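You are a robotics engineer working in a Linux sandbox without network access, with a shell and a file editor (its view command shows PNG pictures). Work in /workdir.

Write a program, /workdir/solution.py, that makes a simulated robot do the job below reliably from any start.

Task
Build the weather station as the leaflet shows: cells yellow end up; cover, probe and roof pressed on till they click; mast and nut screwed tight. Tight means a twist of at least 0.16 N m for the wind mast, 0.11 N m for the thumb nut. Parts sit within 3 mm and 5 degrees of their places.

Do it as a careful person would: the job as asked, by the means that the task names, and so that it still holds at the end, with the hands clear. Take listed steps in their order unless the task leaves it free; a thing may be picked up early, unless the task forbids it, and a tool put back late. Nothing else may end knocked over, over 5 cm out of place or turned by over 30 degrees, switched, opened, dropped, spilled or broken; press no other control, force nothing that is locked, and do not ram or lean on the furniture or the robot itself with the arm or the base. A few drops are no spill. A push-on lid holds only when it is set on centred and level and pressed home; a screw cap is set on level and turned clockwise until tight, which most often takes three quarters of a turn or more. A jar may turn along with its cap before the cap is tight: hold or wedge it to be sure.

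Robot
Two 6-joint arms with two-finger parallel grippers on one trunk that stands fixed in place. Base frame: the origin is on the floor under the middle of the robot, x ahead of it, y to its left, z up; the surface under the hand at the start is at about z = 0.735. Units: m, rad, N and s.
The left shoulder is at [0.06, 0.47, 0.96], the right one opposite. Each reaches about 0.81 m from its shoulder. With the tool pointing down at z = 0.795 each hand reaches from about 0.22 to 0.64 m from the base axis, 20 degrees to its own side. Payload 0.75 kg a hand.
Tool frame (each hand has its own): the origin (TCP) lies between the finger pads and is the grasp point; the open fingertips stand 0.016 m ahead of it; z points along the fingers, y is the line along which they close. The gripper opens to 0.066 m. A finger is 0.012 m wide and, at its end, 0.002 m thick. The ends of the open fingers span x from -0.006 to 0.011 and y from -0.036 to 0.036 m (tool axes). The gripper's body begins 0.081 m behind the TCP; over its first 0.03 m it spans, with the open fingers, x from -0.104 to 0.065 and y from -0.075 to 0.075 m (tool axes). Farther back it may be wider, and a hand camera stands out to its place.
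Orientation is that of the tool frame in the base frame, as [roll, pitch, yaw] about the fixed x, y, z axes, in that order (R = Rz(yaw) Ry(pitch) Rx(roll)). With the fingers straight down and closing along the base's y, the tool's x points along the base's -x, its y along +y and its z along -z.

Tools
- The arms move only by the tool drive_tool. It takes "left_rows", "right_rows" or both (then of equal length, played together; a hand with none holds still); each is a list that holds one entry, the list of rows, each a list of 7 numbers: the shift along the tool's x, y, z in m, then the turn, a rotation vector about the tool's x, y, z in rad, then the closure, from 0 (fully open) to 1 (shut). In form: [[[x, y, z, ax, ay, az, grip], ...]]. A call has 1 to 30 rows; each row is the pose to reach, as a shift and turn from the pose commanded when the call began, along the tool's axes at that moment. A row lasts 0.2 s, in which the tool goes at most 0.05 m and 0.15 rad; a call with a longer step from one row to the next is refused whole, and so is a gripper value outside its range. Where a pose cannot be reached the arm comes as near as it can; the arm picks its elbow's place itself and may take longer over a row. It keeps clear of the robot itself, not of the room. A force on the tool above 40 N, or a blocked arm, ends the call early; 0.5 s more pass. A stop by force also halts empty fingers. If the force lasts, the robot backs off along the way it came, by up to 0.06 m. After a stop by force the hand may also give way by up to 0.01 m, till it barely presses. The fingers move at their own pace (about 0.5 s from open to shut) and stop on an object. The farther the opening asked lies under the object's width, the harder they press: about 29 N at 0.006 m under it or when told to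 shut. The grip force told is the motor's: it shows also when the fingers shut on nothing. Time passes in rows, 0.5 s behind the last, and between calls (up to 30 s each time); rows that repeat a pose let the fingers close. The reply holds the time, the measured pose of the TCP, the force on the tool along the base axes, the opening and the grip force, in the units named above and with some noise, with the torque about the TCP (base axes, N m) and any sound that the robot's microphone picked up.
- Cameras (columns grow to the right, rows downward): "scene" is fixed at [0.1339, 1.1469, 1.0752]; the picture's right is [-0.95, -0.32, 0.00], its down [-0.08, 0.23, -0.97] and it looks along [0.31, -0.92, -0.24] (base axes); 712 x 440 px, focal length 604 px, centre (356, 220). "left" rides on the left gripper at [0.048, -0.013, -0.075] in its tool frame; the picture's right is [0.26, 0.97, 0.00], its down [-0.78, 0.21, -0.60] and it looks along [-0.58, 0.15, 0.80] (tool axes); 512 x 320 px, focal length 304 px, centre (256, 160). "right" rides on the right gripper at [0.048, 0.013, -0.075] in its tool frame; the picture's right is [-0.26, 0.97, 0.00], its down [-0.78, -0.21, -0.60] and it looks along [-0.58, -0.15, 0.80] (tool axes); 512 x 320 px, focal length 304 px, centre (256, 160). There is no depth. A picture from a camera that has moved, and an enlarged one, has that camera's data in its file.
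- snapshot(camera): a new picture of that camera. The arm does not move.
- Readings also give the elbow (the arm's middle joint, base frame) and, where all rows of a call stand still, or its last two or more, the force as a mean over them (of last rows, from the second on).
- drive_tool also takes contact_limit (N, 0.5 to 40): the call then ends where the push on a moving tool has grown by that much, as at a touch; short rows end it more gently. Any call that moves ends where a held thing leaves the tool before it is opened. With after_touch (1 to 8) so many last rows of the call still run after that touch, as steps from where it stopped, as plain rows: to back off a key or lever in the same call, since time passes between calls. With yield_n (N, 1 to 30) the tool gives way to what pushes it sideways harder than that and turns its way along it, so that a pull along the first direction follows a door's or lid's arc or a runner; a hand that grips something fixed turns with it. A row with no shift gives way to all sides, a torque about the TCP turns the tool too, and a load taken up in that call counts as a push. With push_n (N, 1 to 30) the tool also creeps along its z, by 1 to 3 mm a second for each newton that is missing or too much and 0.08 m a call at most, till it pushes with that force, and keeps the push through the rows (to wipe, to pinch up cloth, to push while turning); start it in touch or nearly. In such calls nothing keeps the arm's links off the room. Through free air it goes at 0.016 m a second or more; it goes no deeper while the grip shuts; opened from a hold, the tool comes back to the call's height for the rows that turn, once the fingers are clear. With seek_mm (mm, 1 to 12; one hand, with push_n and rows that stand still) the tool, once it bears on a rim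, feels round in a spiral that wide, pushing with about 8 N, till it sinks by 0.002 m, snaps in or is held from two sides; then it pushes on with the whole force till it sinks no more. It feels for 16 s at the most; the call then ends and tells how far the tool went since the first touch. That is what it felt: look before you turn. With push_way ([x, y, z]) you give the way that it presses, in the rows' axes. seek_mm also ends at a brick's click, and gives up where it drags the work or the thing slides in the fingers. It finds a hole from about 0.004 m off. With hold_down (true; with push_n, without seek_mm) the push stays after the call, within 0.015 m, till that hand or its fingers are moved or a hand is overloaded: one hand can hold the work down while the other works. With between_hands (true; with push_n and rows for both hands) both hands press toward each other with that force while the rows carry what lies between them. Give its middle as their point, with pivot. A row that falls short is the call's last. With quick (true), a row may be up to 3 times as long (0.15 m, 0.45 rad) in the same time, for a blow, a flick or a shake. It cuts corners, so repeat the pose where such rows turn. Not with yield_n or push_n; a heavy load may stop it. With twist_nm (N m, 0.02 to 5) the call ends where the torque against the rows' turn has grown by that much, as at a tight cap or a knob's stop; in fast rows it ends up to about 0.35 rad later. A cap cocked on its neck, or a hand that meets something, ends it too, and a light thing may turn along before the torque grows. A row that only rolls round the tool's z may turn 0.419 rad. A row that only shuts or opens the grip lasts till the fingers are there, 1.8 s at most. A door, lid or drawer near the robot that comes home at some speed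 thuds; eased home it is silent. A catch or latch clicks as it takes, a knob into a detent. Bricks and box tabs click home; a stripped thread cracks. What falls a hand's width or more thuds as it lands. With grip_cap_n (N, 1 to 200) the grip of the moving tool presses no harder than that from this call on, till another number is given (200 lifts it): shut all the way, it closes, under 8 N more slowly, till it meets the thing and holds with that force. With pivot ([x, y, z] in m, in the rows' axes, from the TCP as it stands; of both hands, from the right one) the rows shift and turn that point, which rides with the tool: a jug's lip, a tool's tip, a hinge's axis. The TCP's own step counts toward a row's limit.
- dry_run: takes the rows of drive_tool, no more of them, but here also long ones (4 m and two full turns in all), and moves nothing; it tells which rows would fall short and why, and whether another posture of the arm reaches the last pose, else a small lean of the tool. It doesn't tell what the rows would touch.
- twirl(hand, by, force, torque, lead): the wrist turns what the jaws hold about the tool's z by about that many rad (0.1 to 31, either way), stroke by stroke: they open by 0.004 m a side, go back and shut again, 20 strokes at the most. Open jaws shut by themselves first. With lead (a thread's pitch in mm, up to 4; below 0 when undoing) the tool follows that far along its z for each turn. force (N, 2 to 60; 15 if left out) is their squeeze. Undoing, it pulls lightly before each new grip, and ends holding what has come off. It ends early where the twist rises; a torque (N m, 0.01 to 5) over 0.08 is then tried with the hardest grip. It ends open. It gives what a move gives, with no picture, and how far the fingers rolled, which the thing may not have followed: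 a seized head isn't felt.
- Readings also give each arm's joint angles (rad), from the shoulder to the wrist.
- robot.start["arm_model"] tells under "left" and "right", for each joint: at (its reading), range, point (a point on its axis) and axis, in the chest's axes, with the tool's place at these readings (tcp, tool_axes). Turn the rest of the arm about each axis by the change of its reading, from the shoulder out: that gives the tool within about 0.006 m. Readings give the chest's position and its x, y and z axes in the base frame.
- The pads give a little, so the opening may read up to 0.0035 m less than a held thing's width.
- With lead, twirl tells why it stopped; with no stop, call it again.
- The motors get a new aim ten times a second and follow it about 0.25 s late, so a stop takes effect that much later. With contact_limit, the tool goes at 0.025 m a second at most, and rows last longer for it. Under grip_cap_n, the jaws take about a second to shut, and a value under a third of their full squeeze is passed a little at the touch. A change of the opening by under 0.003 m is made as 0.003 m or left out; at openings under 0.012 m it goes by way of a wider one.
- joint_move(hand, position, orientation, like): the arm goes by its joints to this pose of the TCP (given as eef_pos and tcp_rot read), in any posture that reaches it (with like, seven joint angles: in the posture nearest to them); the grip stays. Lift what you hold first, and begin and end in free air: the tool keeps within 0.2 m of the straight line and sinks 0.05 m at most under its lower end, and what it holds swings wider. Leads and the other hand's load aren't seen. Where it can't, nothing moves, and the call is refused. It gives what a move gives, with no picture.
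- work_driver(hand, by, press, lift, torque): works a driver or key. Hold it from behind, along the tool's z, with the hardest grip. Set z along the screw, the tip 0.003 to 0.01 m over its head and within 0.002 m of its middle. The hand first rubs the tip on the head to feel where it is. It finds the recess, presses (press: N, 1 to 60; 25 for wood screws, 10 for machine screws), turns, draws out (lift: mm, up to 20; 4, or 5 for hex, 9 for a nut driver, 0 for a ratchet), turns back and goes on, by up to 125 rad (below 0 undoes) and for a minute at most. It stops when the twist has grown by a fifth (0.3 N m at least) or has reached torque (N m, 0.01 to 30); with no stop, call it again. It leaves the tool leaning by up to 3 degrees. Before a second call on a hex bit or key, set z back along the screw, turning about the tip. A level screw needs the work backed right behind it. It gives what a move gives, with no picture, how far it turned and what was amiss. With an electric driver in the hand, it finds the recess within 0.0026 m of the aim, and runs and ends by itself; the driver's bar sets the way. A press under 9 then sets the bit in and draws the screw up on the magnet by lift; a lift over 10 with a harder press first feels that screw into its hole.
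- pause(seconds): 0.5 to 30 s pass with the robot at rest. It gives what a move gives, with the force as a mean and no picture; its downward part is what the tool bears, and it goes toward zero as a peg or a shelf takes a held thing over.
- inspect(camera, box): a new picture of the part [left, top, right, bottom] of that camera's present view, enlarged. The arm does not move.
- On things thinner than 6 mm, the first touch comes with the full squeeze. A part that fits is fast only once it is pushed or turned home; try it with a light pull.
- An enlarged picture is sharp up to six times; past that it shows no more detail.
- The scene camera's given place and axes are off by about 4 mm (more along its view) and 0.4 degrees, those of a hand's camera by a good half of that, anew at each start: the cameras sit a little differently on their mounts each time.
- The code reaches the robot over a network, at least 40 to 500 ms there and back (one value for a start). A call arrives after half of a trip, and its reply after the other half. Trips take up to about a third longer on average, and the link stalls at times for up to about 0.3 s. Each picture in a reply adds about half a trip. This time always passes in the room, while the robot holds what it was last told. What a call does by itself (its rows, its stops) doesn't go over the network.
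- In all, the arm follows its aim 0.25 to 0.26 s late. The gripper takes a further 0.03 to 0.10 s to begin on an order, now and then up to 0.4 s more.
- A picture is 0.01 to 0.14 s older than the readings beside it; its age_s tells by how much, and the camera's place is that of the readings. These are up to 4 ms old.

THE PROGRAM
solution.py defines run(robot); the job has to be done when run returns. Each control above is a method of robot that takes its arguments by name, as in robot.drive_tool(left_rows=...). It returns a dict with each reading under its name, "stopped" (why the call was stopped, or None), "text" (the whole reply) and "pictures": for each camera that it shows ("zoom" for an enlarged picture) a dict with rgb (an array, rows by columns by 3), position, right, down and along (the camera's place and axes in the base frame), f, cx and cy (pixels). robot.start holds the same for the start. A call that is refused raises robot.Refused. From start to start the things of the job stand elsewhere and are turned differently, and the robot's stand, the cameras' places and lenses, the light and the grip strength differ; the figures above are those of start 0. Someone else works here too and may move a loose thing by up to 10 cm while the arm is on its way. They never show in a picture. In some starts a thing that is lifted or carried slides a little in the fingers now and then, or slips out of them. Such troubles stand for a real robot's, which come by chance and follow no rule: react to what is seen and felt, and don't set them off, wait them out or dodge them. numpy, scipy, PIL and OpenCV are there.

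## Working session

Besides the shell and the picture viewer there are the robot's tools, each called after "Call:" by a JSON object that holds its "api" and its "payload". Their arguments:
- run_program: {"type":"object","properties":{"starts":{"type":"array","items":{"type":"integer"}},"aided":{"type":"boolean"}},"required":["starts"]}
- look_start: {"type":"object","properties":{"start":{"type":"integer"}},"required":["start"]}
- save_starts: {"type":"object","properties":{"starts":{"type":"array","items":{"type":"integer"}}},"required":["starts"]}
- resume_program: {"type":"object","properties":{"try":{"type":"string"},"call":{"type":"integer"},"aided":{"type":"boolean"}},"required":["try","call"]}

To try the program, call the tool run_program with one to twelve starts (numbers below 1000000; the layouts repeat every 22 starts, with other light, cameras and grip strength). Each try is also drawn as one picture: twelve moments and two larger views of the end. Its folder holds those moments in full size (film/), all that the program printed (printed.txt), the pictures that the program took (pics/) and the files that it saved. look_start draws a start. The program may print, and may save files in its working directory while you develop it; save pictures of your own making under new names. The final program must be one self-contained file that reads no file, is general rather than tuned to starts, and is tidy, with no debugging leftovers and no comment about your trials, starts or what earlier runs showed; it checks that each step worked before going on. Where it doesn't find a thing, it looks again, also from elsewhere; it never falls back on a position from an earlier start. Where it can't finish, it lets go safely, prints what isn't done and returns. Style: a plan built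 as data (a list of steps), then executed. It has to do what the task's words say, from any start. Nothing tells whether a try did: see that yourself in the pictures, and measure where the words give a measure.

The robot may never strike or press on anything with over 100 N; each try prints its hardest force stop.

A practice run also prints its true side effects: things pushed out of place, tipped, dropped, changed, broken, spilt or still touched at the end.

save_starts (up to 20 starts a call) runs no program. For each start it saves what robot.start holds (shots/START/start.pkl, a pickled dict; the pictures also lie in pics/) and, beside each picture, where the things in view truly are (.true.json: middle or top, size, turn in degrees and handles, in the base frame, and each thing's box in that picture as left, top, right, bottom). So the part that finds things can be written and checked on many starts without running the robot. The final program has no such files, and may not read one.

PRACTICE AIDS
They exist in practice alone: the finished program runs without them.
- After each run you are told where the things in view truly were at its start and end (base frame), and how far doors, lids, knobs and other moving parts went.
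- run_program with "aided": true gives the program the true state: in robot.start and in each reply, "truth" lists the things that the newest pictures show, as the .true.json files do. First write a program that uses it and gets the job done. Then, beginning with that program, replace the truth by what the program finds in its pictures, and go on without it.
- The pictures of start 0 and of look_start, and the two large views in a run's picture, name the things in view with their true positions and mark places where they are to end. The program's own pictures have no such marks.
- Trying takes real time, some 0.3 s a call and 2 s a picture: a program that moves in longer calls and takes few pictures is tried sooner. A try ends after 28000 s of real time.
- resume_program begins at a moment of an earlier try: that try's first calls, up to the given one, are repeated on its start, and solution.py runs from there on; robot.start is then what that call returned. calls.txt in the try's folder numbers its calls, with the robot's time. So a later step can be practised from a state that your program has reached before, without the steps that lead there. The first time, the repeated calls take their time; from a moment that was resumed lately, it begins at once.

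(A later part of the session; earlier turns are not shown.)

```bash
cd /workdir; cat src/c_fit.py src/d_calib.py
```

```text
# ------------------------------------------------------- pictures and fitting

def sigmoid(x):
    return 0.5 + 0.5 * np.tanh(0.5 * x)


def likeness(rgb, colour):
    """How much balanced pixels look like a colour of the kit, from 0 to 1."""
    r, g, b = np.moveaxis(np.log(rgb + 6.0), -1, 0)
    light, warm = np.log(rgb.mean(-1) + 6.0), r - b
    if colour == "blue":
        return sigmoid((-warm - 0.35) / 0.09)
    if colour == "red":
        return sigmoid((r - g - 0.60) / 0.07)
    if colour == "yellow":
        return sigmoid((g - b - 0.58) / 0.07) * sigmoid((0.42 - (r - g)) / 0.05)
    if colour == "mat":
        return sigmoid((r - g - 0.23) / 0.02) * sigmoid((0.5 - (r - g)) / 0.04) * sigmoid((warm - 0.5) / 0.05)
    if colour == "black":
        return sigmoid((math.log(68) - light) / 0.16) * sigmoid((0.5 - warm) / 0.1)
    if colour == "shade":
        return np.full(light.shape, 0.6)
    plain = sigmoid((0.21 - warm) / 0.05) * sigmoid((warm + 0.4) / 0.06)
    if colour == "white":
        return plain * sigmoid((light - math.log(115)) / 0.2)
    return plain * sigmoid((light - math.log(66)) / 0.16)


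def contrast_cues(rgb, colour):
    """Measures that fall by about 1 where a part of this colour gives way to its background."""
    r, g, b = np.moveaxis(np.log(rgb + 6.0), -1, 0)
    light, warm = np.log(rgb.mean(-1) + 6.0), r - b
    return np.array({"blue": [-warm / 0.3], "red": [(r - g) / 0.25], "yellow": [(g - b) / 0.25],
                     "black": [-(light + 0.6 * warm) / 0.5], "shade": [-light / 0.25],
                     "white": [-abs(warm) / 0.15, light / 0.4], "grey": [-abs(warm) / 0.2, light / 0.7],
                     "mat": [(r - g) / 0.12, -light / 0.4]}[colour])


class View:
    """A picture with its camera's pose, and the mask of what no hand hides."""

    def __init__(self, rgb, f, centre, T, arm=None, q=None):
        self.rgb, self.f, self.centre, self.T = np.asarray(rgb), f, np.asarray(centre, float), T
        self.arm, self.q = arm, q
        self.size = np.array(self.rgb.shape[1::-1])
        self.free = np.ones(self.rgb.shape[:2], bool)
        self.gain = np.ones(3, np.float32)

    @property
    def eye(self):
        return self.T[:3, 3]

    def project(self, points):
        local = (np.asarray(points) - self.T[:3, 3]) @ self.T[:3, :3]
        return local[..., :2] / np.maximum(local[..., 2:], 0.004) * self.f + self.centre

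    def rays(self, pixels):
        return np.c_[(pixels - self.centre) / self.f, np.ones(len(pixels))] @ self.T[:3, :3].T

    def depth(self, points):
        return (np.asarray(points) - self.T[:3, 3]) @ self.T[:3, 2]

    def shows(self, pixels):
        """Whether pixels lie in the picture, clear of the hands."""
        inside = ((pixels >= 1) & (pixels < self.size - 1)).all(-1)
        u, v = np.moveaxis(np.clip(pixels, 0, self.size - 1).astype(int), -1, 0)
        return inside & self.free[v, u]

    def colours(self, pixels):
        """The balanced colours at a two-dimensional array of pixels."""
        return cv2.remap(self.rgb, (pixels - 0.5).astype(np.float32), None, cv2.INTER_LINEAR,
                         borderMode=cv2.BORDER_REPLICATE) * self.gain

    def cover(self, point_sets, grow=0):
        """The mask of the pixels that these convex point sets cover."""
        mask = np.zeros(self.free.shape, np.uint8)
        for points in point_sets:
            if self.depth(points).max() > 0.01:
                corners = np.clip(self.project(points) - 0.5, -30000, 30000) * 16
                cv2.fillConvexPoly(mask, cv2.convexHull(corners.astype(np.int32)), 1, shift=4)
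        if grow:
            return cv2.distanceTransform(1 - mask, cv2.DIST_L2, 3) <= grow
        return mask > 0


def in_line(eye, thing, others):
    """The (piece, pose) pairs of other things that show close to this thing, as seen from a point."""
    sight, found = thing.middle - eye, []

    def close(middle, radius):
        offset = middle - eye
        angle = math.acos(max(-1.0, min(1.0, unit(offset) @ unit(sight))))
        return angle < 1.1 * (radius / norm(offset) + thing.shape.radius / norm(sight))

    def carries_camera(other):
        return other.kind == "hand" and other.shape.distance(apply(inv(other.T), eye)) < 12 * MM

    for other in others:
        if other is not thing and close(other.middle, other.shape.radius) and not carries_camera(other):
            found += [(p, other.T) for p in other.shape.solids if close(apply(other.T, p.middle), p.radius)]
    return found


def outline(view, thing, around, count=90):
    """Points on the thing's visible contours: places, outward normals, piece numbers."""
    eye, shape, found = view.eye, thing.shape, []
    spacing = max(2.0, 6 * shape.radius * view.f / view.depth(thing.middle) / count)
    for number, piece in enumerate(shape.pieces):
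        points = apply(thing.T, piece.points)
        if piece.facing is not None and unit(eye - points[0]) @ thing.T[:3, :3] @ piece.facing < 0.3:
            continue
        pixels = view.project(points)
        first = cv2.convexHull(pixels.astype(np.float32), returnPoints=False)[:, 0]
        second = np.roll(first, -1)
        sides = pixels[second] - pixels[first]
        lengths = np.linalg.norm(sides, axis=1) + 1e-9
        ends = np.cumsum(lengths)
        along = np.arange(spacing / 2, ends[-1], spacing)
        k = np.searchsorted(ends, along)
        share = (1 - (ends[k] - along) / lengths[k])[:, None]
        found.append(np.c_[points[first[k]] * (1 - share) + points[second[k]] * share,
                           sides[k][:, ::-1] * [1, -1] / lengths[k, None], np.full(len(k), number)])
    found = np.vstack(found)
    found = found[view.shows(view.project(found[:, :3]))]
    places, normals, numbers = found[:, :3], found[:, 3:5], found[:, 5].astype(int)
    colours = np.array([p.colour for p in shape.pieces])[numbers]
    depth = view.depth(places)
    rays = view.rays(view.project(places) + normals * np.maximum(1.0, 0.3 * MM * view.f / depth)[:, None])
    visible = np.ones(len(places), bool)
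    for piece, T in [(p, thing.T) for p in shape.solids] + around:
        entry = piece.entry((eye - T[:3, 3]) @ T[:3, :3], rays @ T[:3, :3])
        visible &= (entry > depth - 1.5 * MM) & ~(np.isfinite(entry) & (colours == piece.colour))
    return places[visible], normals[visible], numbers[visible]


def find_edges(view, pixels, normals, colours, reach):
    """Searches along each normal for the edge of that colour: offsets in pixels, and weights."""
    step, side = max(0.5, reach / 12), 4
    count = math.ceil(reach / step) + side + 1
    offsets = np.arange(-count, count + 1) * step
    line = pixels[:, None] + offsets[None, :, None] * normals[:, None]
    across = normals[:, None, ::-1] * [1, -1] * step
    rgb = sum(view.colours(line + k * across) for k in (-1.5, 0, 1.5)) / 3
    level = np.sqrt(rgb + 8.0)
    level = np.concatenate([level, 1.5 * (level[..., :1] - level[..., 2:])], -1)
    slope = np.linalg.norm(ndimage.gaussian_filter1d(level, 1.0, axis=1, order=1), axis=2)
    fitting = np.full(slope.shape, 0.6)
    for colour in set(colours) - {"steel"}:
        smooth = ndimage.uniform_filter1d(rgb[colours == colour], 3, axis=1)
        cue, like = contrast_cues(smooth, colour), likeness(smooth, colour)
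        drop = (np.roll(cue, side - 1, 2) - np.roll(cue, 1 - side, 2)).max(0).clip(0, 1)
        fitting[colours == colour] = drop * (0.35 + 0.65 * np.roll(like, side - 1, 1)) \
            * (1 - 0.7 * np.roll(like, 1 - side, 1))
    peak = (slope >= np.roll(slope, 1, 1)) & (slope >= np.roll(slope, -1, 1)) & (np.abs(offsets) <= reach)
    clear = ndimage.minimum_filter1d(view.shows(line), 2 * side - 1, axis=1)
    strength = slope / (slope + 0.25) * fitting * peak * clear
    best = np.argmax(strength * np.exp(-0.5 * (offsets / reach) ** 2), 1).clip(1, len(offsets) - 2)
    rows = np.arange(len(best))
    a, b, c = (slope[rows, best + k] for k in (-1, 0, 1))
    fine = np.clip(0.5 * (a - c) / np.minimum(a - 2 * b + c, -1e-6), -0.5, 0.5)
    weight = strength[rows, best]
    return offsets[best] + fine * step, np.where(weight > 0.08, weight, 0.0)


def belief(thing, shift, turn, axes=np.eye(3)):
    """A prior for fit(): the present pose, with its spread along and about the given axes."""
    frame = np.kron(np.eye(2), axes)
    spread = np.r_[np.broadcast_to(shift, 3), np.broadcast_to(turn, 3)]
    return thing.T.copy(), frame @ np.diag(spread ** -2.0) @ frame.T


def fit(beliefs, views, scene=(), reaches=(3, 2, 1.2, 0.8), wobble=0.4 * MM):
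    """Moves things until their contours lie on the pictures' edges.

    `beliefs` maps each thing to its prior, `reaches` are the search widths in mm,
    and each picture may shift as a whole by about `wobble`.  Returns, for each
    thing, the share of its contour points that found an edge, and their number.
    """
    things = list(beliefs)
    scene = things + [t for t in scene if t not in beliefs]
    around = {(i, j): in_line(view.eye, thing, scene) for i, thing in enumerate(things) for j, view in enumerate(views)}
    size, slips = 6 * len(things) + 2 * len(views), np.zeros((len(views), 2))
    for reach in np.array(reaches) * MM:
        terms = []
        for (i, j), pieces in around.items():
            thing, view = things[i], views[j]
            if view.depth(thing.middle) < 0.03:
                continue
            pieces = in_line(view.eye, thing, scene) if len(things) > 1 else pieces
            places, normals, numbers = outline(view, thing, pieces)
            if len(places) < 4:
                continue
            scale = view.f / view.depth(thing.middle)
            pixels, wide = view.project(places), max(reach * scale, 1.6)
            colours = np.array([p.colour for p in thing.shape.pieces])[numbers]
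            offsets, weights = find_edges(view, pixels + slips[j] * scale, normals, colours, wide)
            back = np.c_[normals, -((pixels - view.centre) * normals).sum(1) / view.f] @ view.T[:3, :3].T
            back *= (view.f / view.depth(places))[:, None]
            J = np.zeros((len(places), size))
            J[:, 6 * i:6 * i + 6] = np.c_[back, np.cross(places - thing.middle, back)]
            J[:, size - 2 * len(views) + 2 * j:][:, :2] = normals * scale
            noise = math.hypot(0.3, 0.08 * MM * scale) * math.sqrt(max(1.0, len(places) / 12))
            terms.append((i, J, offsets, weights / noise ** 2, max(0.25 * wide, 0.6), scale))
        H0, g0 = np.zeros((size, size)), np.zeros(size)
        for i, thing in enumerate(things):
            T, stiffness = beliefs[thing]
            centre = pose(thing.shape.middle)
            H0[6 * i:6 * i + 6, 6 * i:6 * i + 6] = stiffness
            g0[6 * i:6 * i + 6] = stiffness @ difference(thing.T @ centre, T @ centre)
        rest = np.arange(6 * len(things), size)
        H0[rest, rest], g0[rest] = wobble ** -2, -slips.ravel() * wobble ** -2
        step = np.zeros(size)
        for soft in (4, 2, 1, 1, 1):
            H, g = H0.copy(), g0.copy()
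            for _, J, offsets, weights, width, _ in terms:
                w = weights / (1 + ((offsets - J @ step) / (soft * width)) ** 2) ** 2
                H, g = H + J.T * w @ J, g + J.T * w @ offsets
            step = np.linalg.solve(H, g)
        for i, thing in enumerate(things):
            thing.T = shifted(turned(thing.T, step[6 * i + 3:6 * i + 6], thing.middle), step[6 * i:6 * i + 3])
        slips += step[rest].reshape(-1, 2)
    support = {}
    for i, thing in enumerate(things):
        hits = [(weights > 0) & (np.abs(offsets - J @ step) < max(0.9, 0.45 * MM * scale))
                for k, J, offsets, weights, _, scale in terms if k == i]
        hits = np.concatenate(hits) if hits else np.zeros(1, bool)
        support[thing] = float(hits.mean()), int(hits.sum())
    return support


# --------------------------------------------------------------- calibration

def find_tracks(views):
    """Features that several views share, as lists of (view index, ray)."""
    sift, found = cv2.SIFT_create(nfeatures=700, contrastThreshold=0.025), []
    for view in views:
        grey = cv2.cvtColor(view.rgb, cv2.COLOR_RGB2GRAY)
        grey = cv2.resize(grey, None, fx=2, fy=2, interpolation=cv2.INTER_CUBIC)
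        free = cv2.resize(view.free.astype(np.uint8), grey.shape[::-1])
        keys, traits = sift.detectAndCompute(grey, cv2.erode(free, np.ones((13, 13))))
        pixels = (np.array([k.pt for k in keys]).reshape(-1, 2) + 0.25) / 2
        found.append(((pixels - view.centre) / view.f, traits))
    parent, matcher = {}, cv2.BFMatcher()

    def root(node):
        while parent.setdefault(node, node) != node:
            parent[node] = node = parent[parent[node]]
        return node

    for i, j in itertools.combinations(range(len(views)), 2):
        (rays_i, traits_i), (rays_j, traits_j) = found[i], found[j]
        if min(len(rays_i), len(rays_j)) < 15 or views[i].T[:3, 2] @ views[j].T[:3, 2] < 0.7:
            continue
        pairs = np.array([(a.queryIdx, a.trainIdx) for a, b in matcher.knnMatch(traits_i, traits_j, k=2)
                          if a.distance < 0.65 * b.distance])
        if len(pairs) < 12:
            continue
        _, good = cv2.findEssentialMat(rays_i[pairs[:, 0]], rays_j[pairs[:, 1]], np.eye(3),
                                       cv2.RANSAC, 0.995, 0.7 / views[i].f)
        if good is not None and good.sum() >= 10:
            for a, b in pairs[good.ravel() > 0]:
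                parent[root((i, a))] = root((j, b))
    groups = {}
    for node in list(parent):
        groups.setdefault(root(node), []).append(node)
    return [[(i, found[i][0][k]) for i, k in group] for group in groups.values()
            if 3 <= len(group) == len({i for i, _ in group})]


def triangulate(rays):
    """The point nearest to (origin, direction) rays."""
    A, b = np.eye(3) * 1e-9, np.zeros(3)
    for origin, direction in rays:
        M = np.eye(3) - np.outer(unit(direction), unit(direction))
        A, b = A + M, b + M @ origin
    return np.linalg.solve(A, b)


def seat_camera(arm, views):
    """Finds where the camera sits on its hand from the fingertips that all views show."""
    mean = View(np.mean([v.rgb for v in views], 0, np.float32), views[0].f, views[0].centre, arm.mount)
    ends = [p.points[p.points[:, 2] > 0] for p in fingers("shade", arm.width / MM, FINGER_TIP)]
    mean.free = mean.cover(ends, grow=60)
    tips = Thing("fingers", np.eye(4), Shape(*fingers("shade", arm.width / MM, FINGER_TIP)))
    support, _ = fit({tips: belief(tips, 4 * MM, 0.003)}, [mean], (), (7, 5, 3, 2, 1, 0.6), 1e-6)[tips]
    if support < 0.6:
        raise Trouble(f"the {arm.name} camera does not show its fingertips")
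    arm.mount = inv(tips.T) @ arm.mount


def calibrate(arms, views, tracks, levelling=None):
    """Bundle adjustment: finds each arm's joint offsets, and moves the views to their true places.

    `levelling` is a motion of the whole scene after which the features' heights are right.
    """
    points = np.array([triangulate([(views[i].T[:3, 3], views[i].T[:3, :3] @ np.r_[ray, 1]) for i, ray in t])
                       for t in tracks]).reshape(-1, 3)
    keep = (points[:, 2] > 0.6) & (points[:, 2] < 1.1) & (np.abs(points[:, :2]).max(1) < 1.2)
    tracks, points = [t for t, k in zip(tracks, keep) if k], points[keep]
    if len(tracks) < 100:
        raise Trouble("the survey pictures share too few features to calibrate the arms")
    of_view = np.array([i for t in tracks for i, _ in t])
    of_point = np.array([j for j, t in enumerate(tracks) for _ in t])
    seen = np.array([ray for t in tracks for _, ray in t])
    n, m, f = len(views), len(tracks), views[0].f
    cameras = np.array([view.T for view in views])
    heights = None if levelling is None else apply(levelling, points)[:, 2]
    spread = np.r_[0.02, 0.02, 0.02, 0.06, 0.06, 0.1, [0.3 * MM] * 3, [0.005] * 3]
    errors = np.array([arm.errors for arm in arms])
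    stiffness = np.r_[[0.3 * MM] * 3, [0.05 * DEG] * 3] ** -2.0
    size = 6 * n + errors.size

    for turn in range(0 if heights is None else 14, 24):
        R, offset = cameras[of_view, :3, :3], points[of_point] - cameras[of_view, :3, 3]
        local = np.einsum("nji,nj->ni", R, offset)
        miss = (local[:, :2] / local[:, 2:] - seen) * f
        weight = 1 / (1 + (miss ** 2).sum(1) / max(0.4, 12 * 0.78 ** turn) ** 2) / 0.5 ** 2
        lens = np.zeros((len(seen), 2, 3))
        lens[:, 0, 0] = lens[:, 1, 1] = f / local[:, 2]
        lens[:, :, 2] = -f * local[:, :2] / local[:, 2:] ** 2
        by_point = lens @ R.transpose(0, 2, 1)
        by_camera = np.concatenate([-by_point, by_point @ skew(offset)], 2)
        wp = by_point.transpose(0, 2, 1) * weight[:, None, None]
        wc = by_camera.transpose(0, 2, 1) * weight[:, None, None]
        Hp, gp, mixed = np.tile(100 * np.eye(3), (m, 1, 1)), np.zeros((m, 3)), np.zeros((n, m, 6, 3))
        np.add.at(Hp, of_point, wp @ by_point)
        np.add.at(gp, of_point, (wp @ miss[..., None])[..., 0])
        if heights is not None:
            firmness = 1 / ((2 * MM) ** 2 + (points[:, 2] - heights) ** 2)
            Hp[:, 2, 2] += firmness
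            gp[:, 2] += firmness * (points[:, 2] - heights)
        mixed[of_view, of_point] = wc @ by_point
        Hp = np.linalg.inv(Hp)
        reduced = (mixed @ Hp).transpose(0, 2, 1, 3).reshape(6 * n, -1)
        mixed = mixed.transpose(0, 2, 1, 3).reshape(6 * n, -1)
        H, g = np.zeros((size, size)), np.zeros(size)
        H[:6 * n, :6 * n], g[:6 * n] = -reduced @ mixed.T, -reduced @ gp.ravel()
        H[6 * n:, 6 * n:] = np.diag(np.tile(spread ** -2.0, len(arms)))
        g[6 * n:] = (errors / spread ** 2).ravel()
        for i, view in enumerate(views):
            own, mine, a = np.arange(6 * i, 6 * i + 6), of_view == i, arms.index(view.arm)
            H[np.ix_(own, own)] += (wc[mine] @ by_camera[mine]).sum(0)
            g[own] += (wc[mine] @ miss[mine][..., None]).sum(0).ravel()
            model = view.arm.camera_at(view.q, errors[a])
            slopes = [difference(model, view.arm.camera_at(view.q, errors[a] + d)) / 1e-4
                      for d in 1e-4 * np.eye(len(spread))]
            J = np.c_[np.eye(6), -np.array(slopes).T]
            both = np.r_[own, 6 * n + a * len(spread) + np.arange(len(spread))]
            H[np.ix_(both, both)] += J.T * stiffness @ J
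            g[both] += J.T * stiffness @ difference(model, cameras[i])
        step = -np.linalg.solve(H, g)
        points -= (Hp @ (gp + (mixed.T @ step[:6 * n]).reshape(m, 3))[..., None])[..., 0]
        errors += step[6 * n:].reshape(errors.shape)
        for T, d in zip(cameras, step[:6 * n].reshape(n, 6)):
            T[:] = pose(T[:3, 3] + d[:3], rot(d[3:]) @ T[:3, :3])
    if np.median(np.linalg.norm(miss, axis=1)) > 0.8:
        raise Trouble("the arms' calibration did not settle")
    for arm, error in zip(arms, errors):
        arm.errors = error
    for view, T in zip(views, cameras):
        view.T = T
```

```bash
cd /workdir; cat src/e_search.py src/f_arm.py
```

```text
# ------------------------------------------------------------ finding things

VOXEL = 3 * MM
TABLE_AREA = np.array([[0.20, -0.57], [0.80, 0.72]])
# The ways a part may rest: (tip about x, tip about y, yaw steps, degrees that they span).
UPRIGHT, UPSIDE_DOWN = (0, 0, 1, 360), (180, 0, 1, 360)
RESTS = {
    "cell": [UPRIGHT, (0, 90, 16, 360), UPSIDE_DOWN],
    "cover": [(90, 0, 12, 180), (0, 90, 12, 180), (0, 0, 12, 180)],
    "probe": [UPRIGHT, (0, 90, 16, 180)],
    "louvre": [UPRIGHT, UPSIDE_DOWN],
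    "roof": [UPRIGHT, (160, 0, 6, 360)],
    "tube": [UPRIGHT, (0, 90, 12, 180)],
    "funnel": [UPRIGHT, (0, 59, 12, 360), UPSIDE_DOWN],
    "mast": [UPRIGHT, (0, 94, 48, 360)],
    "rotor": [(0, 0, 12, 120), (180, 0, 12, 120)],
    "ring": [UPRIGHT, (0, 40, 6, 360), (0, 90, 4, 180)],
    "vane": [(0, 0, 48, 360), (80, 0, 48, 360), (-80, 0, 48, 360)],
    "nut": [UPRIGHT, (0, 90, 8, 360), UPSIDE_DOWN],
}


def resting(kind, rotation, place):
    """The pose in which a part, turned so, has its middle over `place` and its lowest point at its height."""
    shape = SHAPES[kind]
    middle = rotation @ shape.middle
    return pose(np.asarray(place) - [middle[0], middle[1], (shape.points @ rotation[2]).min()], rotation)


def gather_votes(views, colours, area, heights):
    """For each colour, how much of it the views show at each voxel: arrays by z, y and x."""
    size = tuple(int(n) for n in (area[1] - area[0]) / VOXEL)
    total = np.zeros((len(heights), size[1], size[0], len(colours) + 1), np.float32)
    for view in views:
        rgb = cv2.GaussianBlur(view.rgb, (0, 0), 0.7) * view.gain
        layers = np.dstack([likeness(rgb, c) * view.free for c in colours] + [view.free]).astype(np.float32)
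        lens = np.array([[view.f, 0, view.centre[0] - 0.5], [0, view.f, view.centre[1] - 0.5], [0, 0, 1]])
        for k, z in enumerate(heights):
            M = lens @ inv(view.T)[:3] @ [[VOXEL, 0, area[0, 0]], [0, VOXEL, area[0, 1]], [0, 0, z], [0, 0, 1]]
            depth = (M[2, 0] * np.arange(size[0]) + M[2, 1] * np.arange(size[1])[:, None] + M[2, 2])[..., None]
            weight = np.where(depth > 0.05, 0.09 / (0.03 + depth ** 2), 0).astype(np.float32)
            total[k] += weight * cv2.warpPerspective(layers, M, size, flags=cv2.INTER_LINEAR | cv2.WARP_INVERSE_MAP)
    return {c: total[..., k] / (total[..., -1] + 0.2) for k, c in enumerate(colours)}


@functools.cache
def stencils(kind):
    """For each way of resting: its rotation, and weighted voxels in and around the part."""
    shape, found, chance = SHAPES[kind], [], np.random.default_rng(0)
    low, high = shape.points.min(0) - 9 * MM, shape.points.max(0) + 9 * MM
    cloud = chance.uniform(low, high, (30000, 3))
    gap, groups = shape.distance(cloud), []
    colours = sorted({p.colour for p in shape.solids} - {"steel"})
    for colour in colours:
        own = np.min([p.distance(cloud) for p in shape.solids if p.colour == colour], 0)
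        groups += [(colour, cloud[own < 0.2 * MM][:120 // len(colours)], 1 / len(colours)),
                   (colour, cloud[(gap > 4 * MM) & (own < 9 * MM)][:200 // len(colours)], -1 / len(colours))]
    for about_x, about_y, steps, span in RESTS[kind]:
        for yaw in np.arange(steps) * span / steps:
            R = rot_z(yaw * DEG) @ rot_y(about_y * DEG) @ rot_x(about_x * DEG)
            entries = []
            for colour, points, weight in groups:
                cells = np.round(apply(resting(kind, R, (0, 0, -VOXEL / 2)), points) / VOXEL).astype(int)
                cells = cells[(cells[:, 2] >= 0) & (cells[:, 2] < 25)]
                entries += [(colour, cell, weight / len(cells)) for cell in cells]
            found.append((R, entries))
    return found


def likely_poses(kind, votes, area, mat, count):
    """The poses on the mat or the table at which the votes look most like this part."""
    pad, found = 36, []
    colours = {p.colour for p in SHAPES[kind].solids} - {"steel"}
    padded = {c: np.pad(votes[c], ((0, 0), (pad, pad), (pad, pad))) for c in colours}
    rows, columns = next(iter(votes.values())).shape[1:]
    places = np.dstack(np.meshgrid(np.arange(columns), np.arange(rows))) * VOXEL + area[0]
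    off_mat = mat.shape.distance(apply(inv(mat.T), np.dstack([places, np.full((rows, columns), mat.middle[2])])))
    for lift, allowed in ((0, off_mat > -4 * MM), (3, off_mat < 15 * MM)):
        seeds = np.any([votes[c][lift:lift + 16].max(0) > 0.4 for c in colours], 0)
        v, u = np.nonzero(allowed & ndimage.maximum_filter(seeds, 1 + 2 * int(SHAPES[kind].radius / 3 / VOXEL)))
        index = np.ravel_multi_index((lift, v + pad, u + pad), next(iter(padded.values())).shape)
        for R, entries in stencils(kind) if len(index) else ():
            score = np.zeros(len(index), np.float32)
            for colour, (x, y, z), weight in entries:
                score += weight * padded[colour].ravel()[index + (z * (rows + 2 * pad) + y) * (columns + 2 * pad) + x]
            for _ in range(count):
                best = np.argmax(score)
                ground = mat.T[2, 3] - MAT_THICKNESS + lift * VOXEL
                found.append((float(score[best]), resting(kind, R, np.r_[places[v[best], u[best]], ground])))
                score[np.hypot(v - v[best], u - u[best]) < 7] = -1
    spots = []
    for score, T in sorted(found, key=lambda item: -item[0]):
        thing = Thing(kind, T)
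        spot = next((s for s in spots if norm((s[0].middle - thing.middle)[:2]) < 22 * MM), None)
        if score > 0.12 and spot is None and len(spots) < count:
            spots.append([thing])
        elif score > 0.12 and spot and len(spot) < 4 and all(norm(t.T[2] - T[2]) > 0.002 or
                                                             t.T[:3, 0] @ T[:3, 0] + t.T[:3, 2] @ T[:3, 2] < 0.3 for t in spot):
            spot.append(thing)
    guesses = [thing for spot in spots for thing in spot]
    if kind in ("probe", "mast"):
        guesses.append(Thing(kind, mat.T @ pose(np.array(HOMES[kind][1]) * MM)))
    return guesses


def heights_over_ground(points, mat):
    local = apply(inv(mat.T), points)
    on_mat = (np.abs(local[..., :2]) < mat.shape.points[:, :2].max(0)).all(-1)
    return local[..., 2] + np.where(on_mat, 0, MAT_THICKNESS)


def at_home(thing, mat):
    """Whether a part stands in its holder."""
    return thing.kind in HOMES and lean(thing.T) < 15 * DEG \
        and norm(apply(inv(mat.T), thing.T[:3, 3]) - np.array(HOMES[thing.kind][1]) * MM) < 8 * MM


def on_edge(thing, mat):
    """Whether a part lies across the mat's edge."""
    return np.ptp(heights_over_ground(apply(thing.T, thing.shape.points) * [1, 1, 0], mat)) > 0.8 * MAT_THICKNESS


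def resting_belief(thing, mat, shift):
    """A prior for a part that rests where it was last thought to be, give or take `shift`."""
    tip = 0.2 if on_edge(thing, mat) or 0.15 < abs(thing.T[2, 2]) < 0.99 or thing.kind == "vane" else 0.03
    return belief(thing, (shift, shift, 3 * MM), (tip, tip, 0.2))


def grounded_belief(thing, mat):
    """A prior for a part that has been fitted roughly; one that seems to rest squarely is first set so."""
    up = thing.T[2, :3]
    square = np.eye(3)[np.argmax(np.abs(up))] * np.sign(up[np.argmax(np.abs(up))])
    if thing.kind != "cover" and abs(square[2]) < 0.5:
        square = unit(up * [1, 1, 0])
    if on_edge(thing, mat) or thing.kind == "vane" or at_home(thing, mat) or square @ up < math.cos(3.5 * DEG):
        return resting_belief(thing, mat, 2 * MM)
    thing.T = turned(thing.T, swing(thing.T[:3, :3] @ square, UP), thing.middle)
    thing.T[2, 3] -= heights_over_ground(apply(thing.T, thing.shape.points), mat).min()
    return belief(thing, (2 * MM, 2 * MM, 0.8 * MM), (0.003, 0.003, 0.1))


def best_views(thing, views, count):
    """The views that show most of a thing."""
    points = apply(thing.T, thing.shape.skin[::max(1, len(thing.shape.skin) // 60)])
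    worth = [view.shows(view.project(points)).mean() ** 2 * view.f / view.depth(thing.middle)
             if view.depth(thing.middle) > 0.05 else 0 for view in views]
    return [views[i] for i in np.argsort(worth)[::-1][:count] if worth[i] > 0.15 * max(worth)]


def colouring(thing, views, scene):
    """How well the pixels that a thing would cover have its colours, from 0 to 1."""
    shares = {}
    for view in views:
        eye, around = view.eye, in_line(view.eye, thing, scene)
        corners = view.project(apply(thing.T, thing.shape.points))
        pixels = np.dstack(np.meshgrid(*np.linspace(corners.min(0), corners.max(0), 22).T)).reshape(-1, 2)
        pixels = pixels[view.shows(pixels)]
        if len(pixels) == 0:
            continue
        pieces, rays = [(p, thing.T) for p in thing.shape.solids] + around, view.rays(pixels)
        entries = np.array([p.entry((eye - T[:3, 3]) @ T[:3, :3], rays @ T[:3, :3]) for p, T in pieces])
        front, rgb = np.where(np.isfinite(entries.min(0)), entries.argmin(0), -1), view.colours(pixels[None])[0]
        for k, piece in enumerate(thing.shape.solids):
            if piece.colour != "steel":
                shares.setdefault(piece.colour, []).extend(likeness(rgb[front == k], piece.colour))
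    means = [np.mean(share) for share in shares.values() if len(share) > 8]
    return float(np.prod(means)) ** (1 / len(means)) if means else 0.0


def openness(cover, views):
    """Above zero if the cover's foot looks open or its head looks shut; None if neither end shows."""
    grid = np.array(list(itertools.product(np.linspace(-17, 17, 9), np.linspace(-8, 8, 5)))) * MM
    signs = []
    for view, (sign, z) in itertools.product(views, ((1, 0.0), (-1, cover.shape.height))):
        points = apply(cover.T, np.c_[grid, np.full(len(grid), z)])
        facing, pixels = -sign * unit(view.T[:3, 3] - points.mean(0)) @ cover.T[:3, 2], view.project(points)
        if facing > 0.25 and view.shows(pixels).all():
            rgb = view.colours(pixels[None])[0]
            if np.median(rgb[:, 2] - rgb[:, 0]) > 5:
                signs.append(sign * math.log(78 / np.percentile(rgb[:, 2], 30)))
    return float(np.mean(signs)) if signs else None


def turn_over(thing):
    """Swaps a part's two ends."""
    thing.T = turned(thing.T, math.pi * thing.T[:3, 1], thing.middle)


def overlap(a, b):
    """How deep two things reach into each other."""
    if norm(a.middle - b.middle) > a.shape.radius + b.shape.radius:
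        return 0.0
    return max(-x.shape.distance(apply(inv(x.T) @ y.T, np.vstack([y.shape.skin, y.shape.middle]))).min()
               for x, y in ((a, b), (b, a)))


def clear_votes(votes, corner, thing):
    """Takes away the votes on, over and under a known thing."""
    taken = np.zeros(next(iter(votes.values())).shape[1:], np.uint8)
    for piece in thing.shape.solids:
        cells = np.round((apply(thing.T, piece.points)[:, :2] - corner) / VOXEL).astype(np.int32)
        cv2.fillConvexPoly(taken, cv2.convexHull(cells), 1)
    for volume in votes.values():
        volume[:, ndimage.maximum_filter(taken, 11 if thing.kind == "leaflet" else 3) > 0] = 0


def rate(thing, views, mat, scene):
    """Fits a guess at a resting part to the views; returns how believable it is, from 0 to 1."""
    views = best_views(thing, views, 7)
    if len(views) < 2 or colouring(thing, views, scene) < 0.2:
        return 0.0
    reaches = (12, 10, 8)[:3 if thing.kind in ("cover", "funnel") else 0] + (6, 4, 2.5, 1.5, 1)
    support, _ = fit({thing: resting_belief(thing, mat, 8 * MM)}, views, scene, reaches)[thing]
    gap = 0 if at_home(thing, mat) else heights_over_ground(apply(thing.T, thing.shape.skin), mat).min()
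    usual = 0.8 if thing.T[2, 2] < -0.5 else 1.0
    return usual * support * colouring(thing, views, scene) / (1 + (gap / (7 * MM)) ** 2)


def search(wanted, views, mat, scene, area=TABLE_AREA):
    """Looks for loose parts, given as {kind: number}, that are not among the things of the scene."""
    colours = sorted({p.colour for kind in wanted for p in SHAPES[kind].solids} - {"steel"})
    heights = mat.T[2, 3] - MAT_THICKNESS + VOXEL * (0.5 + np.arange(28))
    votes = gather_votes(views, colours, area, heights)
    found = []
    for least in (0.55, 0.38, 0.18):
        known = scene + found
        solid = [thing for thing in known if thing.kind not in HOLDERS]
        for thing in solid:
            clear_votes(votes, area[0], thing)
        missing = {kind: number - sum(t.kind == kind for t in found) for kind, number in wanted.items()}
        guesses = [thing for kind, number in missing.items() if number
                   for thing in likely_poses(kind, votes, area, mat, number + 2)]
        for rating, _, thing in sorted(((rate(t, views, mat, known), k, t) for k, t in enumerate(guesses)), reverse=True):
            if rating > least and missing[thing.kind] and all(overlap(thing, other) < 4 * MM for other in solid):
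                missing[thing.kind] -= 1
                thing.rating = rating
                found.append(thing)
                solid.append(thing)
    return found


def balance(views, table):
    """The gains that give the mat, which fills most of the work area, its usual colour."""
    area = np.array(list(itertools.product(np.linspace(0.44, 0.68, 25), np.linspace(-0.35, 0.45, 80), [table])))
    pixels = [view.project(area)[view.shows(view.project(area))] for view in views]
    rgb = np.vstack([view.colours(p[None])[0] / view.gain for view, p in zip(views, pixels) if len(p)])
    usual = np.median(rgb, 0)
    for _ in range(4):
        usual = np.median(rgb[np.linalg.norm(rgb - usual, axis=1) < 0.25 * norm(usual)], 0)
    return (np.array([134, 95, 62]) / usual).astype(np.float32)


def find_board(views, table):
    """Finds the mat, and the base on it."""
    votes = gather_votes(views, ["mat"], TABLE_AREA, [table + MAT_THICKNESS])["mat"][0]
    labels, count = ndimage.label(ndimage.binary_opening(votes > 0.5, iterations=3))
    if count == 0:
        raise Trouble("the mat is nowhere to be seen")
    cells = np.argwhere(labels == 1 + np.argmax(np.bincount(labels.ravel())[1:]))[:, ::-1]
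    corners = cv2.boxPoints(cv2.minAreaRect(cells.astype(np.float32))) * VOXEL + TABLE_AREA[0]
    along = max(corners[1] - corners[0], corners[2] - corners[1], key=norm)
    R = rot_z(heading(along * -np.sign(along[1])))
    mat = Thing("mat", pose(np.r_[corners.mean(0), table + MAT_THICKNESS] - R @ SHAPES["mat"].middle * [1, 1, 0], R))
    fit({mat: belief(mat, 10 * MM, 0.02)}, views, (), (14, 9, 5, 3, 2))
    rated = []
    for yaw in (0, math.pi):
        base = Thing("base", mat.T @ pose(rotation=rot_z(yaw)))
        near = best_views(base, views, 16)
        rated.append((fit({base: belief(base, 10 * MM, 0.02)}, near, (), (12, 8, 5, 3, 2, 1))[base][0], yaw, base))
    support, _, base = max(rated)
    if support < 0.5:
        raise Trouble("the station's base is nowhere to be seen")
    return mat, base


# ---------------------------------------------------------------------- arms

ROW_SHIFT, ROW_TURN, MOST_ROWS = 0.045, 0.14, 30
STIFFNESS = np.array([45, 240, 200, 22, 37, 15])    # of the joints, in N m per rad
SWOOP, LEAST_TURN = 12 * MM, np.array([0.005, 0.012, 0.010, 0.008, 0.008, 0.008])


def limb(start, end):
    return Thing("limb", pose(start, rot(swing(UP, unit(end - start)))), LIMB)


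class Arm:
    """One arm with its hand, its camera and the part that it holds."""

    def __init__(self, robot, name):
        start = robot.start
        self.robot, self.name, self.side = robot, name, 1 if name == "left" else -1
        self.shoulder = np.add(start["arm_model"][name]["point"][1], start["chest position"])
        self.errors = np.zeros(12)      # joint offsets, then the camera's shift and turn on its mount
        self.closure, self.load, self.grip = 0.0, None, None
        self.take(start)
        self.aim, self.bias = self.read, np.zeros(6)
        picture = start["pictures"][name]
        self.mount = self.given_mount = inv(self.read) @ camera_pose(picture)
        self.lens, self.frame = picture["f"], np.array(np.shape(picture["rgb"])[1::-1])
        self.gain = np.ones(3, np.float32)

    def take(self, reply):
        rotation = Rotation.from_euler("xyz", reply[f"{self.name}_tcp_rot"]).as_matrix()
        self.read, self.width = pose(reply[f"{self.name}_eef_pos"], rotation), reply[f"{self.name}_width"]
        self.force, self.torque = np.array(reply[f"{self.name}_ft_force"]), np.array(reply[f"{self.name}_torque"])
        if self.load:
            self.load.T = self.hand @ self.grip

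    @property
    def q(self):
        return inverse(self.shoulder, self.read) + self.errors[:6]

    @property
    def hand(self):
        return forward(self.shoulder, self.q)

    def hold(self, thing):
        """Notes that the hand holds this thing where it now is, or nothing."""
        self.load, self.grip = thing, thing and inv(self.hand) @ thing.T

    def body(self, q=None):
        q = self.q if q is None else q
        elbow, wrist, _ = arm_points(self.shoulder, q)
        return [Thing("hand", forward(self.shoulder, q), hand_shape(round(self.width / MM))),
                limb(elbow, wrist), limb(self.shoulder, elbow)]

    def in_range(self, q):
        return np.minimum(joint_margin(q), joint_margin(q - self.errors[:6]) + 0.05) > 0

    def joints(self, T):
        """The joint angles for a pose of the hand, or None if it is out of range."""
        q = inverse(self.shoulder, T)
        return q if self.in_range(q) else None

    # Moving

    def play(self, aims, **options):
        """Sends commanded poses as rows; returns the last reply."""
        for first in range(0, len(aims), MOST_ROWS):
            batch = aims[first:first + MOST_ROWS]
            steps = [inv(self.aim) @ T for T in batch]
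            rows = [[*map(float, S[:3, 3]), *map(float, rotvec(S[:3, :3])), self.closure] for S in steps]
            reply = self.robot.drive_tool(**{f"{self.name}_rows": [rows]}, **options)
            self.take(reply)
            self.aim = batch[-1]
            if reply["stopped"] or "push_n" in options:
                self.aim, self.bias = self.read, np.zeros(6)
                break
        return reply

    def slack(self, q):
        """Each joint's usual sag, and half of its backlash."""
        reach = norm((forward(self.shoulder, q)[:3, 3] - self.shoulder)[:2])
        return np.array([0, 0.01 - 0.052 * reach, -0.010, 0, 0, 0]), np.array([0.003, 0.026 * reach, 0.005, 0, 0, 0])

    def rows_for(self, path, pace):
        """Commanded poses that lead through joint waypoints, and the way that each joint last turns."""
        here, commands = self.q, [inverse(self.shoulder, self.aim)]
        lead = commands[0] - here
        for a, b in zip([here] + path, path):
            way = np.sign(b - a) * (np.abs(b - a) > 0.001)
            for q in (a, b):
                sag, backlash = self.slack(q)
                lead = np.where(way, sag + way * backlash + self.bias - self.errors[:6], lead)
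                if q is b or np.abs(q + lead - commands[-1]).max() > 0.006:
                    commands.append(q + lead)
        aims = []
        for a, b in zip(commands, commands[1:]):
            for count in itertools.count(1):
                poses = [forward(self.shoulder, q) for q in np.linspace(a, b, count + 1)]
                steps = np.array([difference(A, B) for A, B in zip(poses, poses[1:])]).reshape(-1, 2, 3)
                if (np.linalg.norm(steps, axis=2) < pace * np.array([ROW_SHIFT, ROW_TURN])).all():
                    break
            aims += poses[1:]
        return aims, way

    def follow(self, path, pace=1.0, free=True, **options):
        """Moves through joint waypoints; in free air, what is missed teaches the arm its slack."""
        aims, way = self.rows_for(path, pace)
        reply = self.play(aims + aims[-1:], **options)
        if free and reply["stopped"]:
            raise Trouble(f"the {self.name} arm was stopped: {reply['stopped']}")
        if free:
            miss = np.clip(path[-1] - self.q, -0.02, 0.02) * np.abs(way)
            self.bias += miss * [0.6, 0.7, 0.6, 0.4, 0.4, 0.4]
        return reply

    def line(self, T, start=None):
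        """Joint waypoints that take the hand straight to a pose."""
        start = self.hand if start is None else start
        step = difference(start, T)
        count = math.ceil(max(norm(step[:3]) / 0.012, norm(step[3:]) / 0.06, 1e-3))
        return list(inverse(self.shoulder, np.array([between(start, T, (k + 1) / count) for k in range(count)])))

    def slide(self, T, pace=0.3, **options):
        return self.follow(self.line(T), pace, **options)

    def rebase(self):
        """Commands an absolute pose, so that the rows that follow start from a known aim."""
        self.aim = forward(self.shoulder, inverse(self.shoulder, self.read) + self.slack(self.q)[0])
        self.take(self.robot.joint_move(
            hand=self.name, position=self.aim[:3, 3].tolist(), like=np.insert(self.q, 2, 0).tolist(),
            orientation=Rotation.from_matrix(self.aim[:3, :3]).as_euler("xyz").tolist()))
        self.bias = np.zeros(6)

    def swoop(self, T, point):
        """Comes down on a pose with each joint turning one way; returns how far a point of the hand is off."""
        end, above = (inverse(self.shoulder, shifted(T, up * UP)) for up in (0, SWOOP))
        start = end + np.where(above > end, 1, -1) * np.maximum(np.abs(above - end), LEAST_TURN)
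        self.follow(self.line(shifted(T, SWOOP * UP))[:-1] + [start, end], 0.15)
        return apply(self.hand, point) - apply(T, point)

    def settle(self, T, point, tolerance, tries=6):
        """Comes down on a pose, first with room to spare, until a point of the hand is within a tolerance (x, y, z)."""
        miss = self.swoop(shifted(T, 6 * MM * UP), point)
        note("    swoop", mm(miss), mm(self.bias))
        for _ in range(tries):
            miss = self.swoop(T, point)
            note("    swoop", mm(miss), mm(self.bias))
            if norm(miss / tolerance) < 1:
                break
        return miss

    @property
    def thrust(self):
        """The push that the shoulder's motor exerts downward, with its friction."""
        lever = arm_points(self.shoulder, self.q)[1] - self.shoulder
        return np.cross(lever, self.force) @ np.cross(lever, UP) / (lever[:2] @ lever[:2])

    def descent(self, point, floor):
        """Goes on straight down step by step, the shorter the nearer a point of the hand is to the floor's height.

        What resists is met with a growing push on that point.  Yields each step's reply, the push, and the headway.
        """
        height = lambda q: apply(forward(self.shoulder, q), point)[2]
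        top, lead, free = self.hand, inverse(self.shoulder, self.aim) - self.q, self.thrust
        start, force = height(self.q), 0.0
        while True:
            before = height(self.q)
            stride = np.clip(min(start - before - 3 * MM, before - floor - 3 * MM), 2 * MM, 2 * MM if force else 7 * MM)
            q = inverse(self.shoulder, shifted(top, (before - stride - start) * UP))
            levers = np.array([height(q) - height(q + d) for d in 1e-4 * np.eye(6)]) / 1e-4
            aim = forward(self.shoulder, q + lead + force * levers / STIFFNESS)
            reply = self.play([between(self.aim, aim, 0.5), aim, aim, aim])
            push, headway = self.thrust - free, before - height(self.q)
            note("    low", mm(apply(self.hand, point) - apply(top, point))[:2], mm(height(self.q) - floor), "f", force, "push", push, "F", self.force @ rot_z(q[0]))
            free += 0.3 * min(push, 1.0) * (headway > MM and not force)
            force = (push > 2) * (push + 2.5 * (headway < 0.5 * MM))
            yield reply, push, headway

    def ease(self):
        """Takes all push out of the arm."""
        aim = forward(self.shoulder, self.q + self.slack(self.q)[0] + self.bias - self.errors[:6])
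        self.play([between(self.aim, aim, share) for share in (0.3, 0.6, 1, 1)])

    def open_to(self, width, **options):
        self.closure = float(np.clip(1 - width / FULL_OPENING, 0, 1))
        return self.play([self.aim] * 2, **options)

    # Looking

    def camera_at(self, q, errors):
        return forward(self.shoulder, q + errors[:6]) @ pose(errors[6:9], rot(errors[9:])) @ self.mount

    @property
    def true_mount(self):
        return pose(self.errors[6:9], rot(self.errors[9:])) @ self.mount

    def look(self, middle=None, radius=None):
        """A new picture; if a ball is given, enlarged to show that ball."""
        if middle is None:
            picture = self.robot.snapshot(camera=self.name)["pictures"][self.name]
        else:
            x, y, z = apply(inv(self.hand @ self.true_mount), middle)
            half = np.clip(radius / max(z, 0.02) * self.lens / self.frame[1], 1 / 12, 1 / 2) * self.frame
            centre = np.clip(np.array([x, y]) / max(z, 0.02) * self.lens + self.frame / 2, half, self.frame - half)
            box = [int(round(edge)) for edge in np.r_[centre - half, centre + half]]
            picture = self.robot.inspect(camera=self.name, box=box)["pictures"]["zoom"]
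        q = inverse(self.shoulder, camera_pose(picture) @ inv(self.given_mount))
        view = View(picture["rgb"], picture["f"], (picture["cx"], picture["cy"]), np.eye(4), self, q)
        self.finish(view)
        return view

    def finish(self, view):
        """Gives a view its calibrated pose and colours, and masks the hand's own fingers."""
        view.T = self.true_mount
        own = [piece.points for piece in hand_shape(round(self.width / MM)).solids[:4]]
        view.free = ~view.cover(own, 3 * view.f / self.lens)
        view.T, view.gain = self.camera_at(view.q, self.errors), self.gain
```

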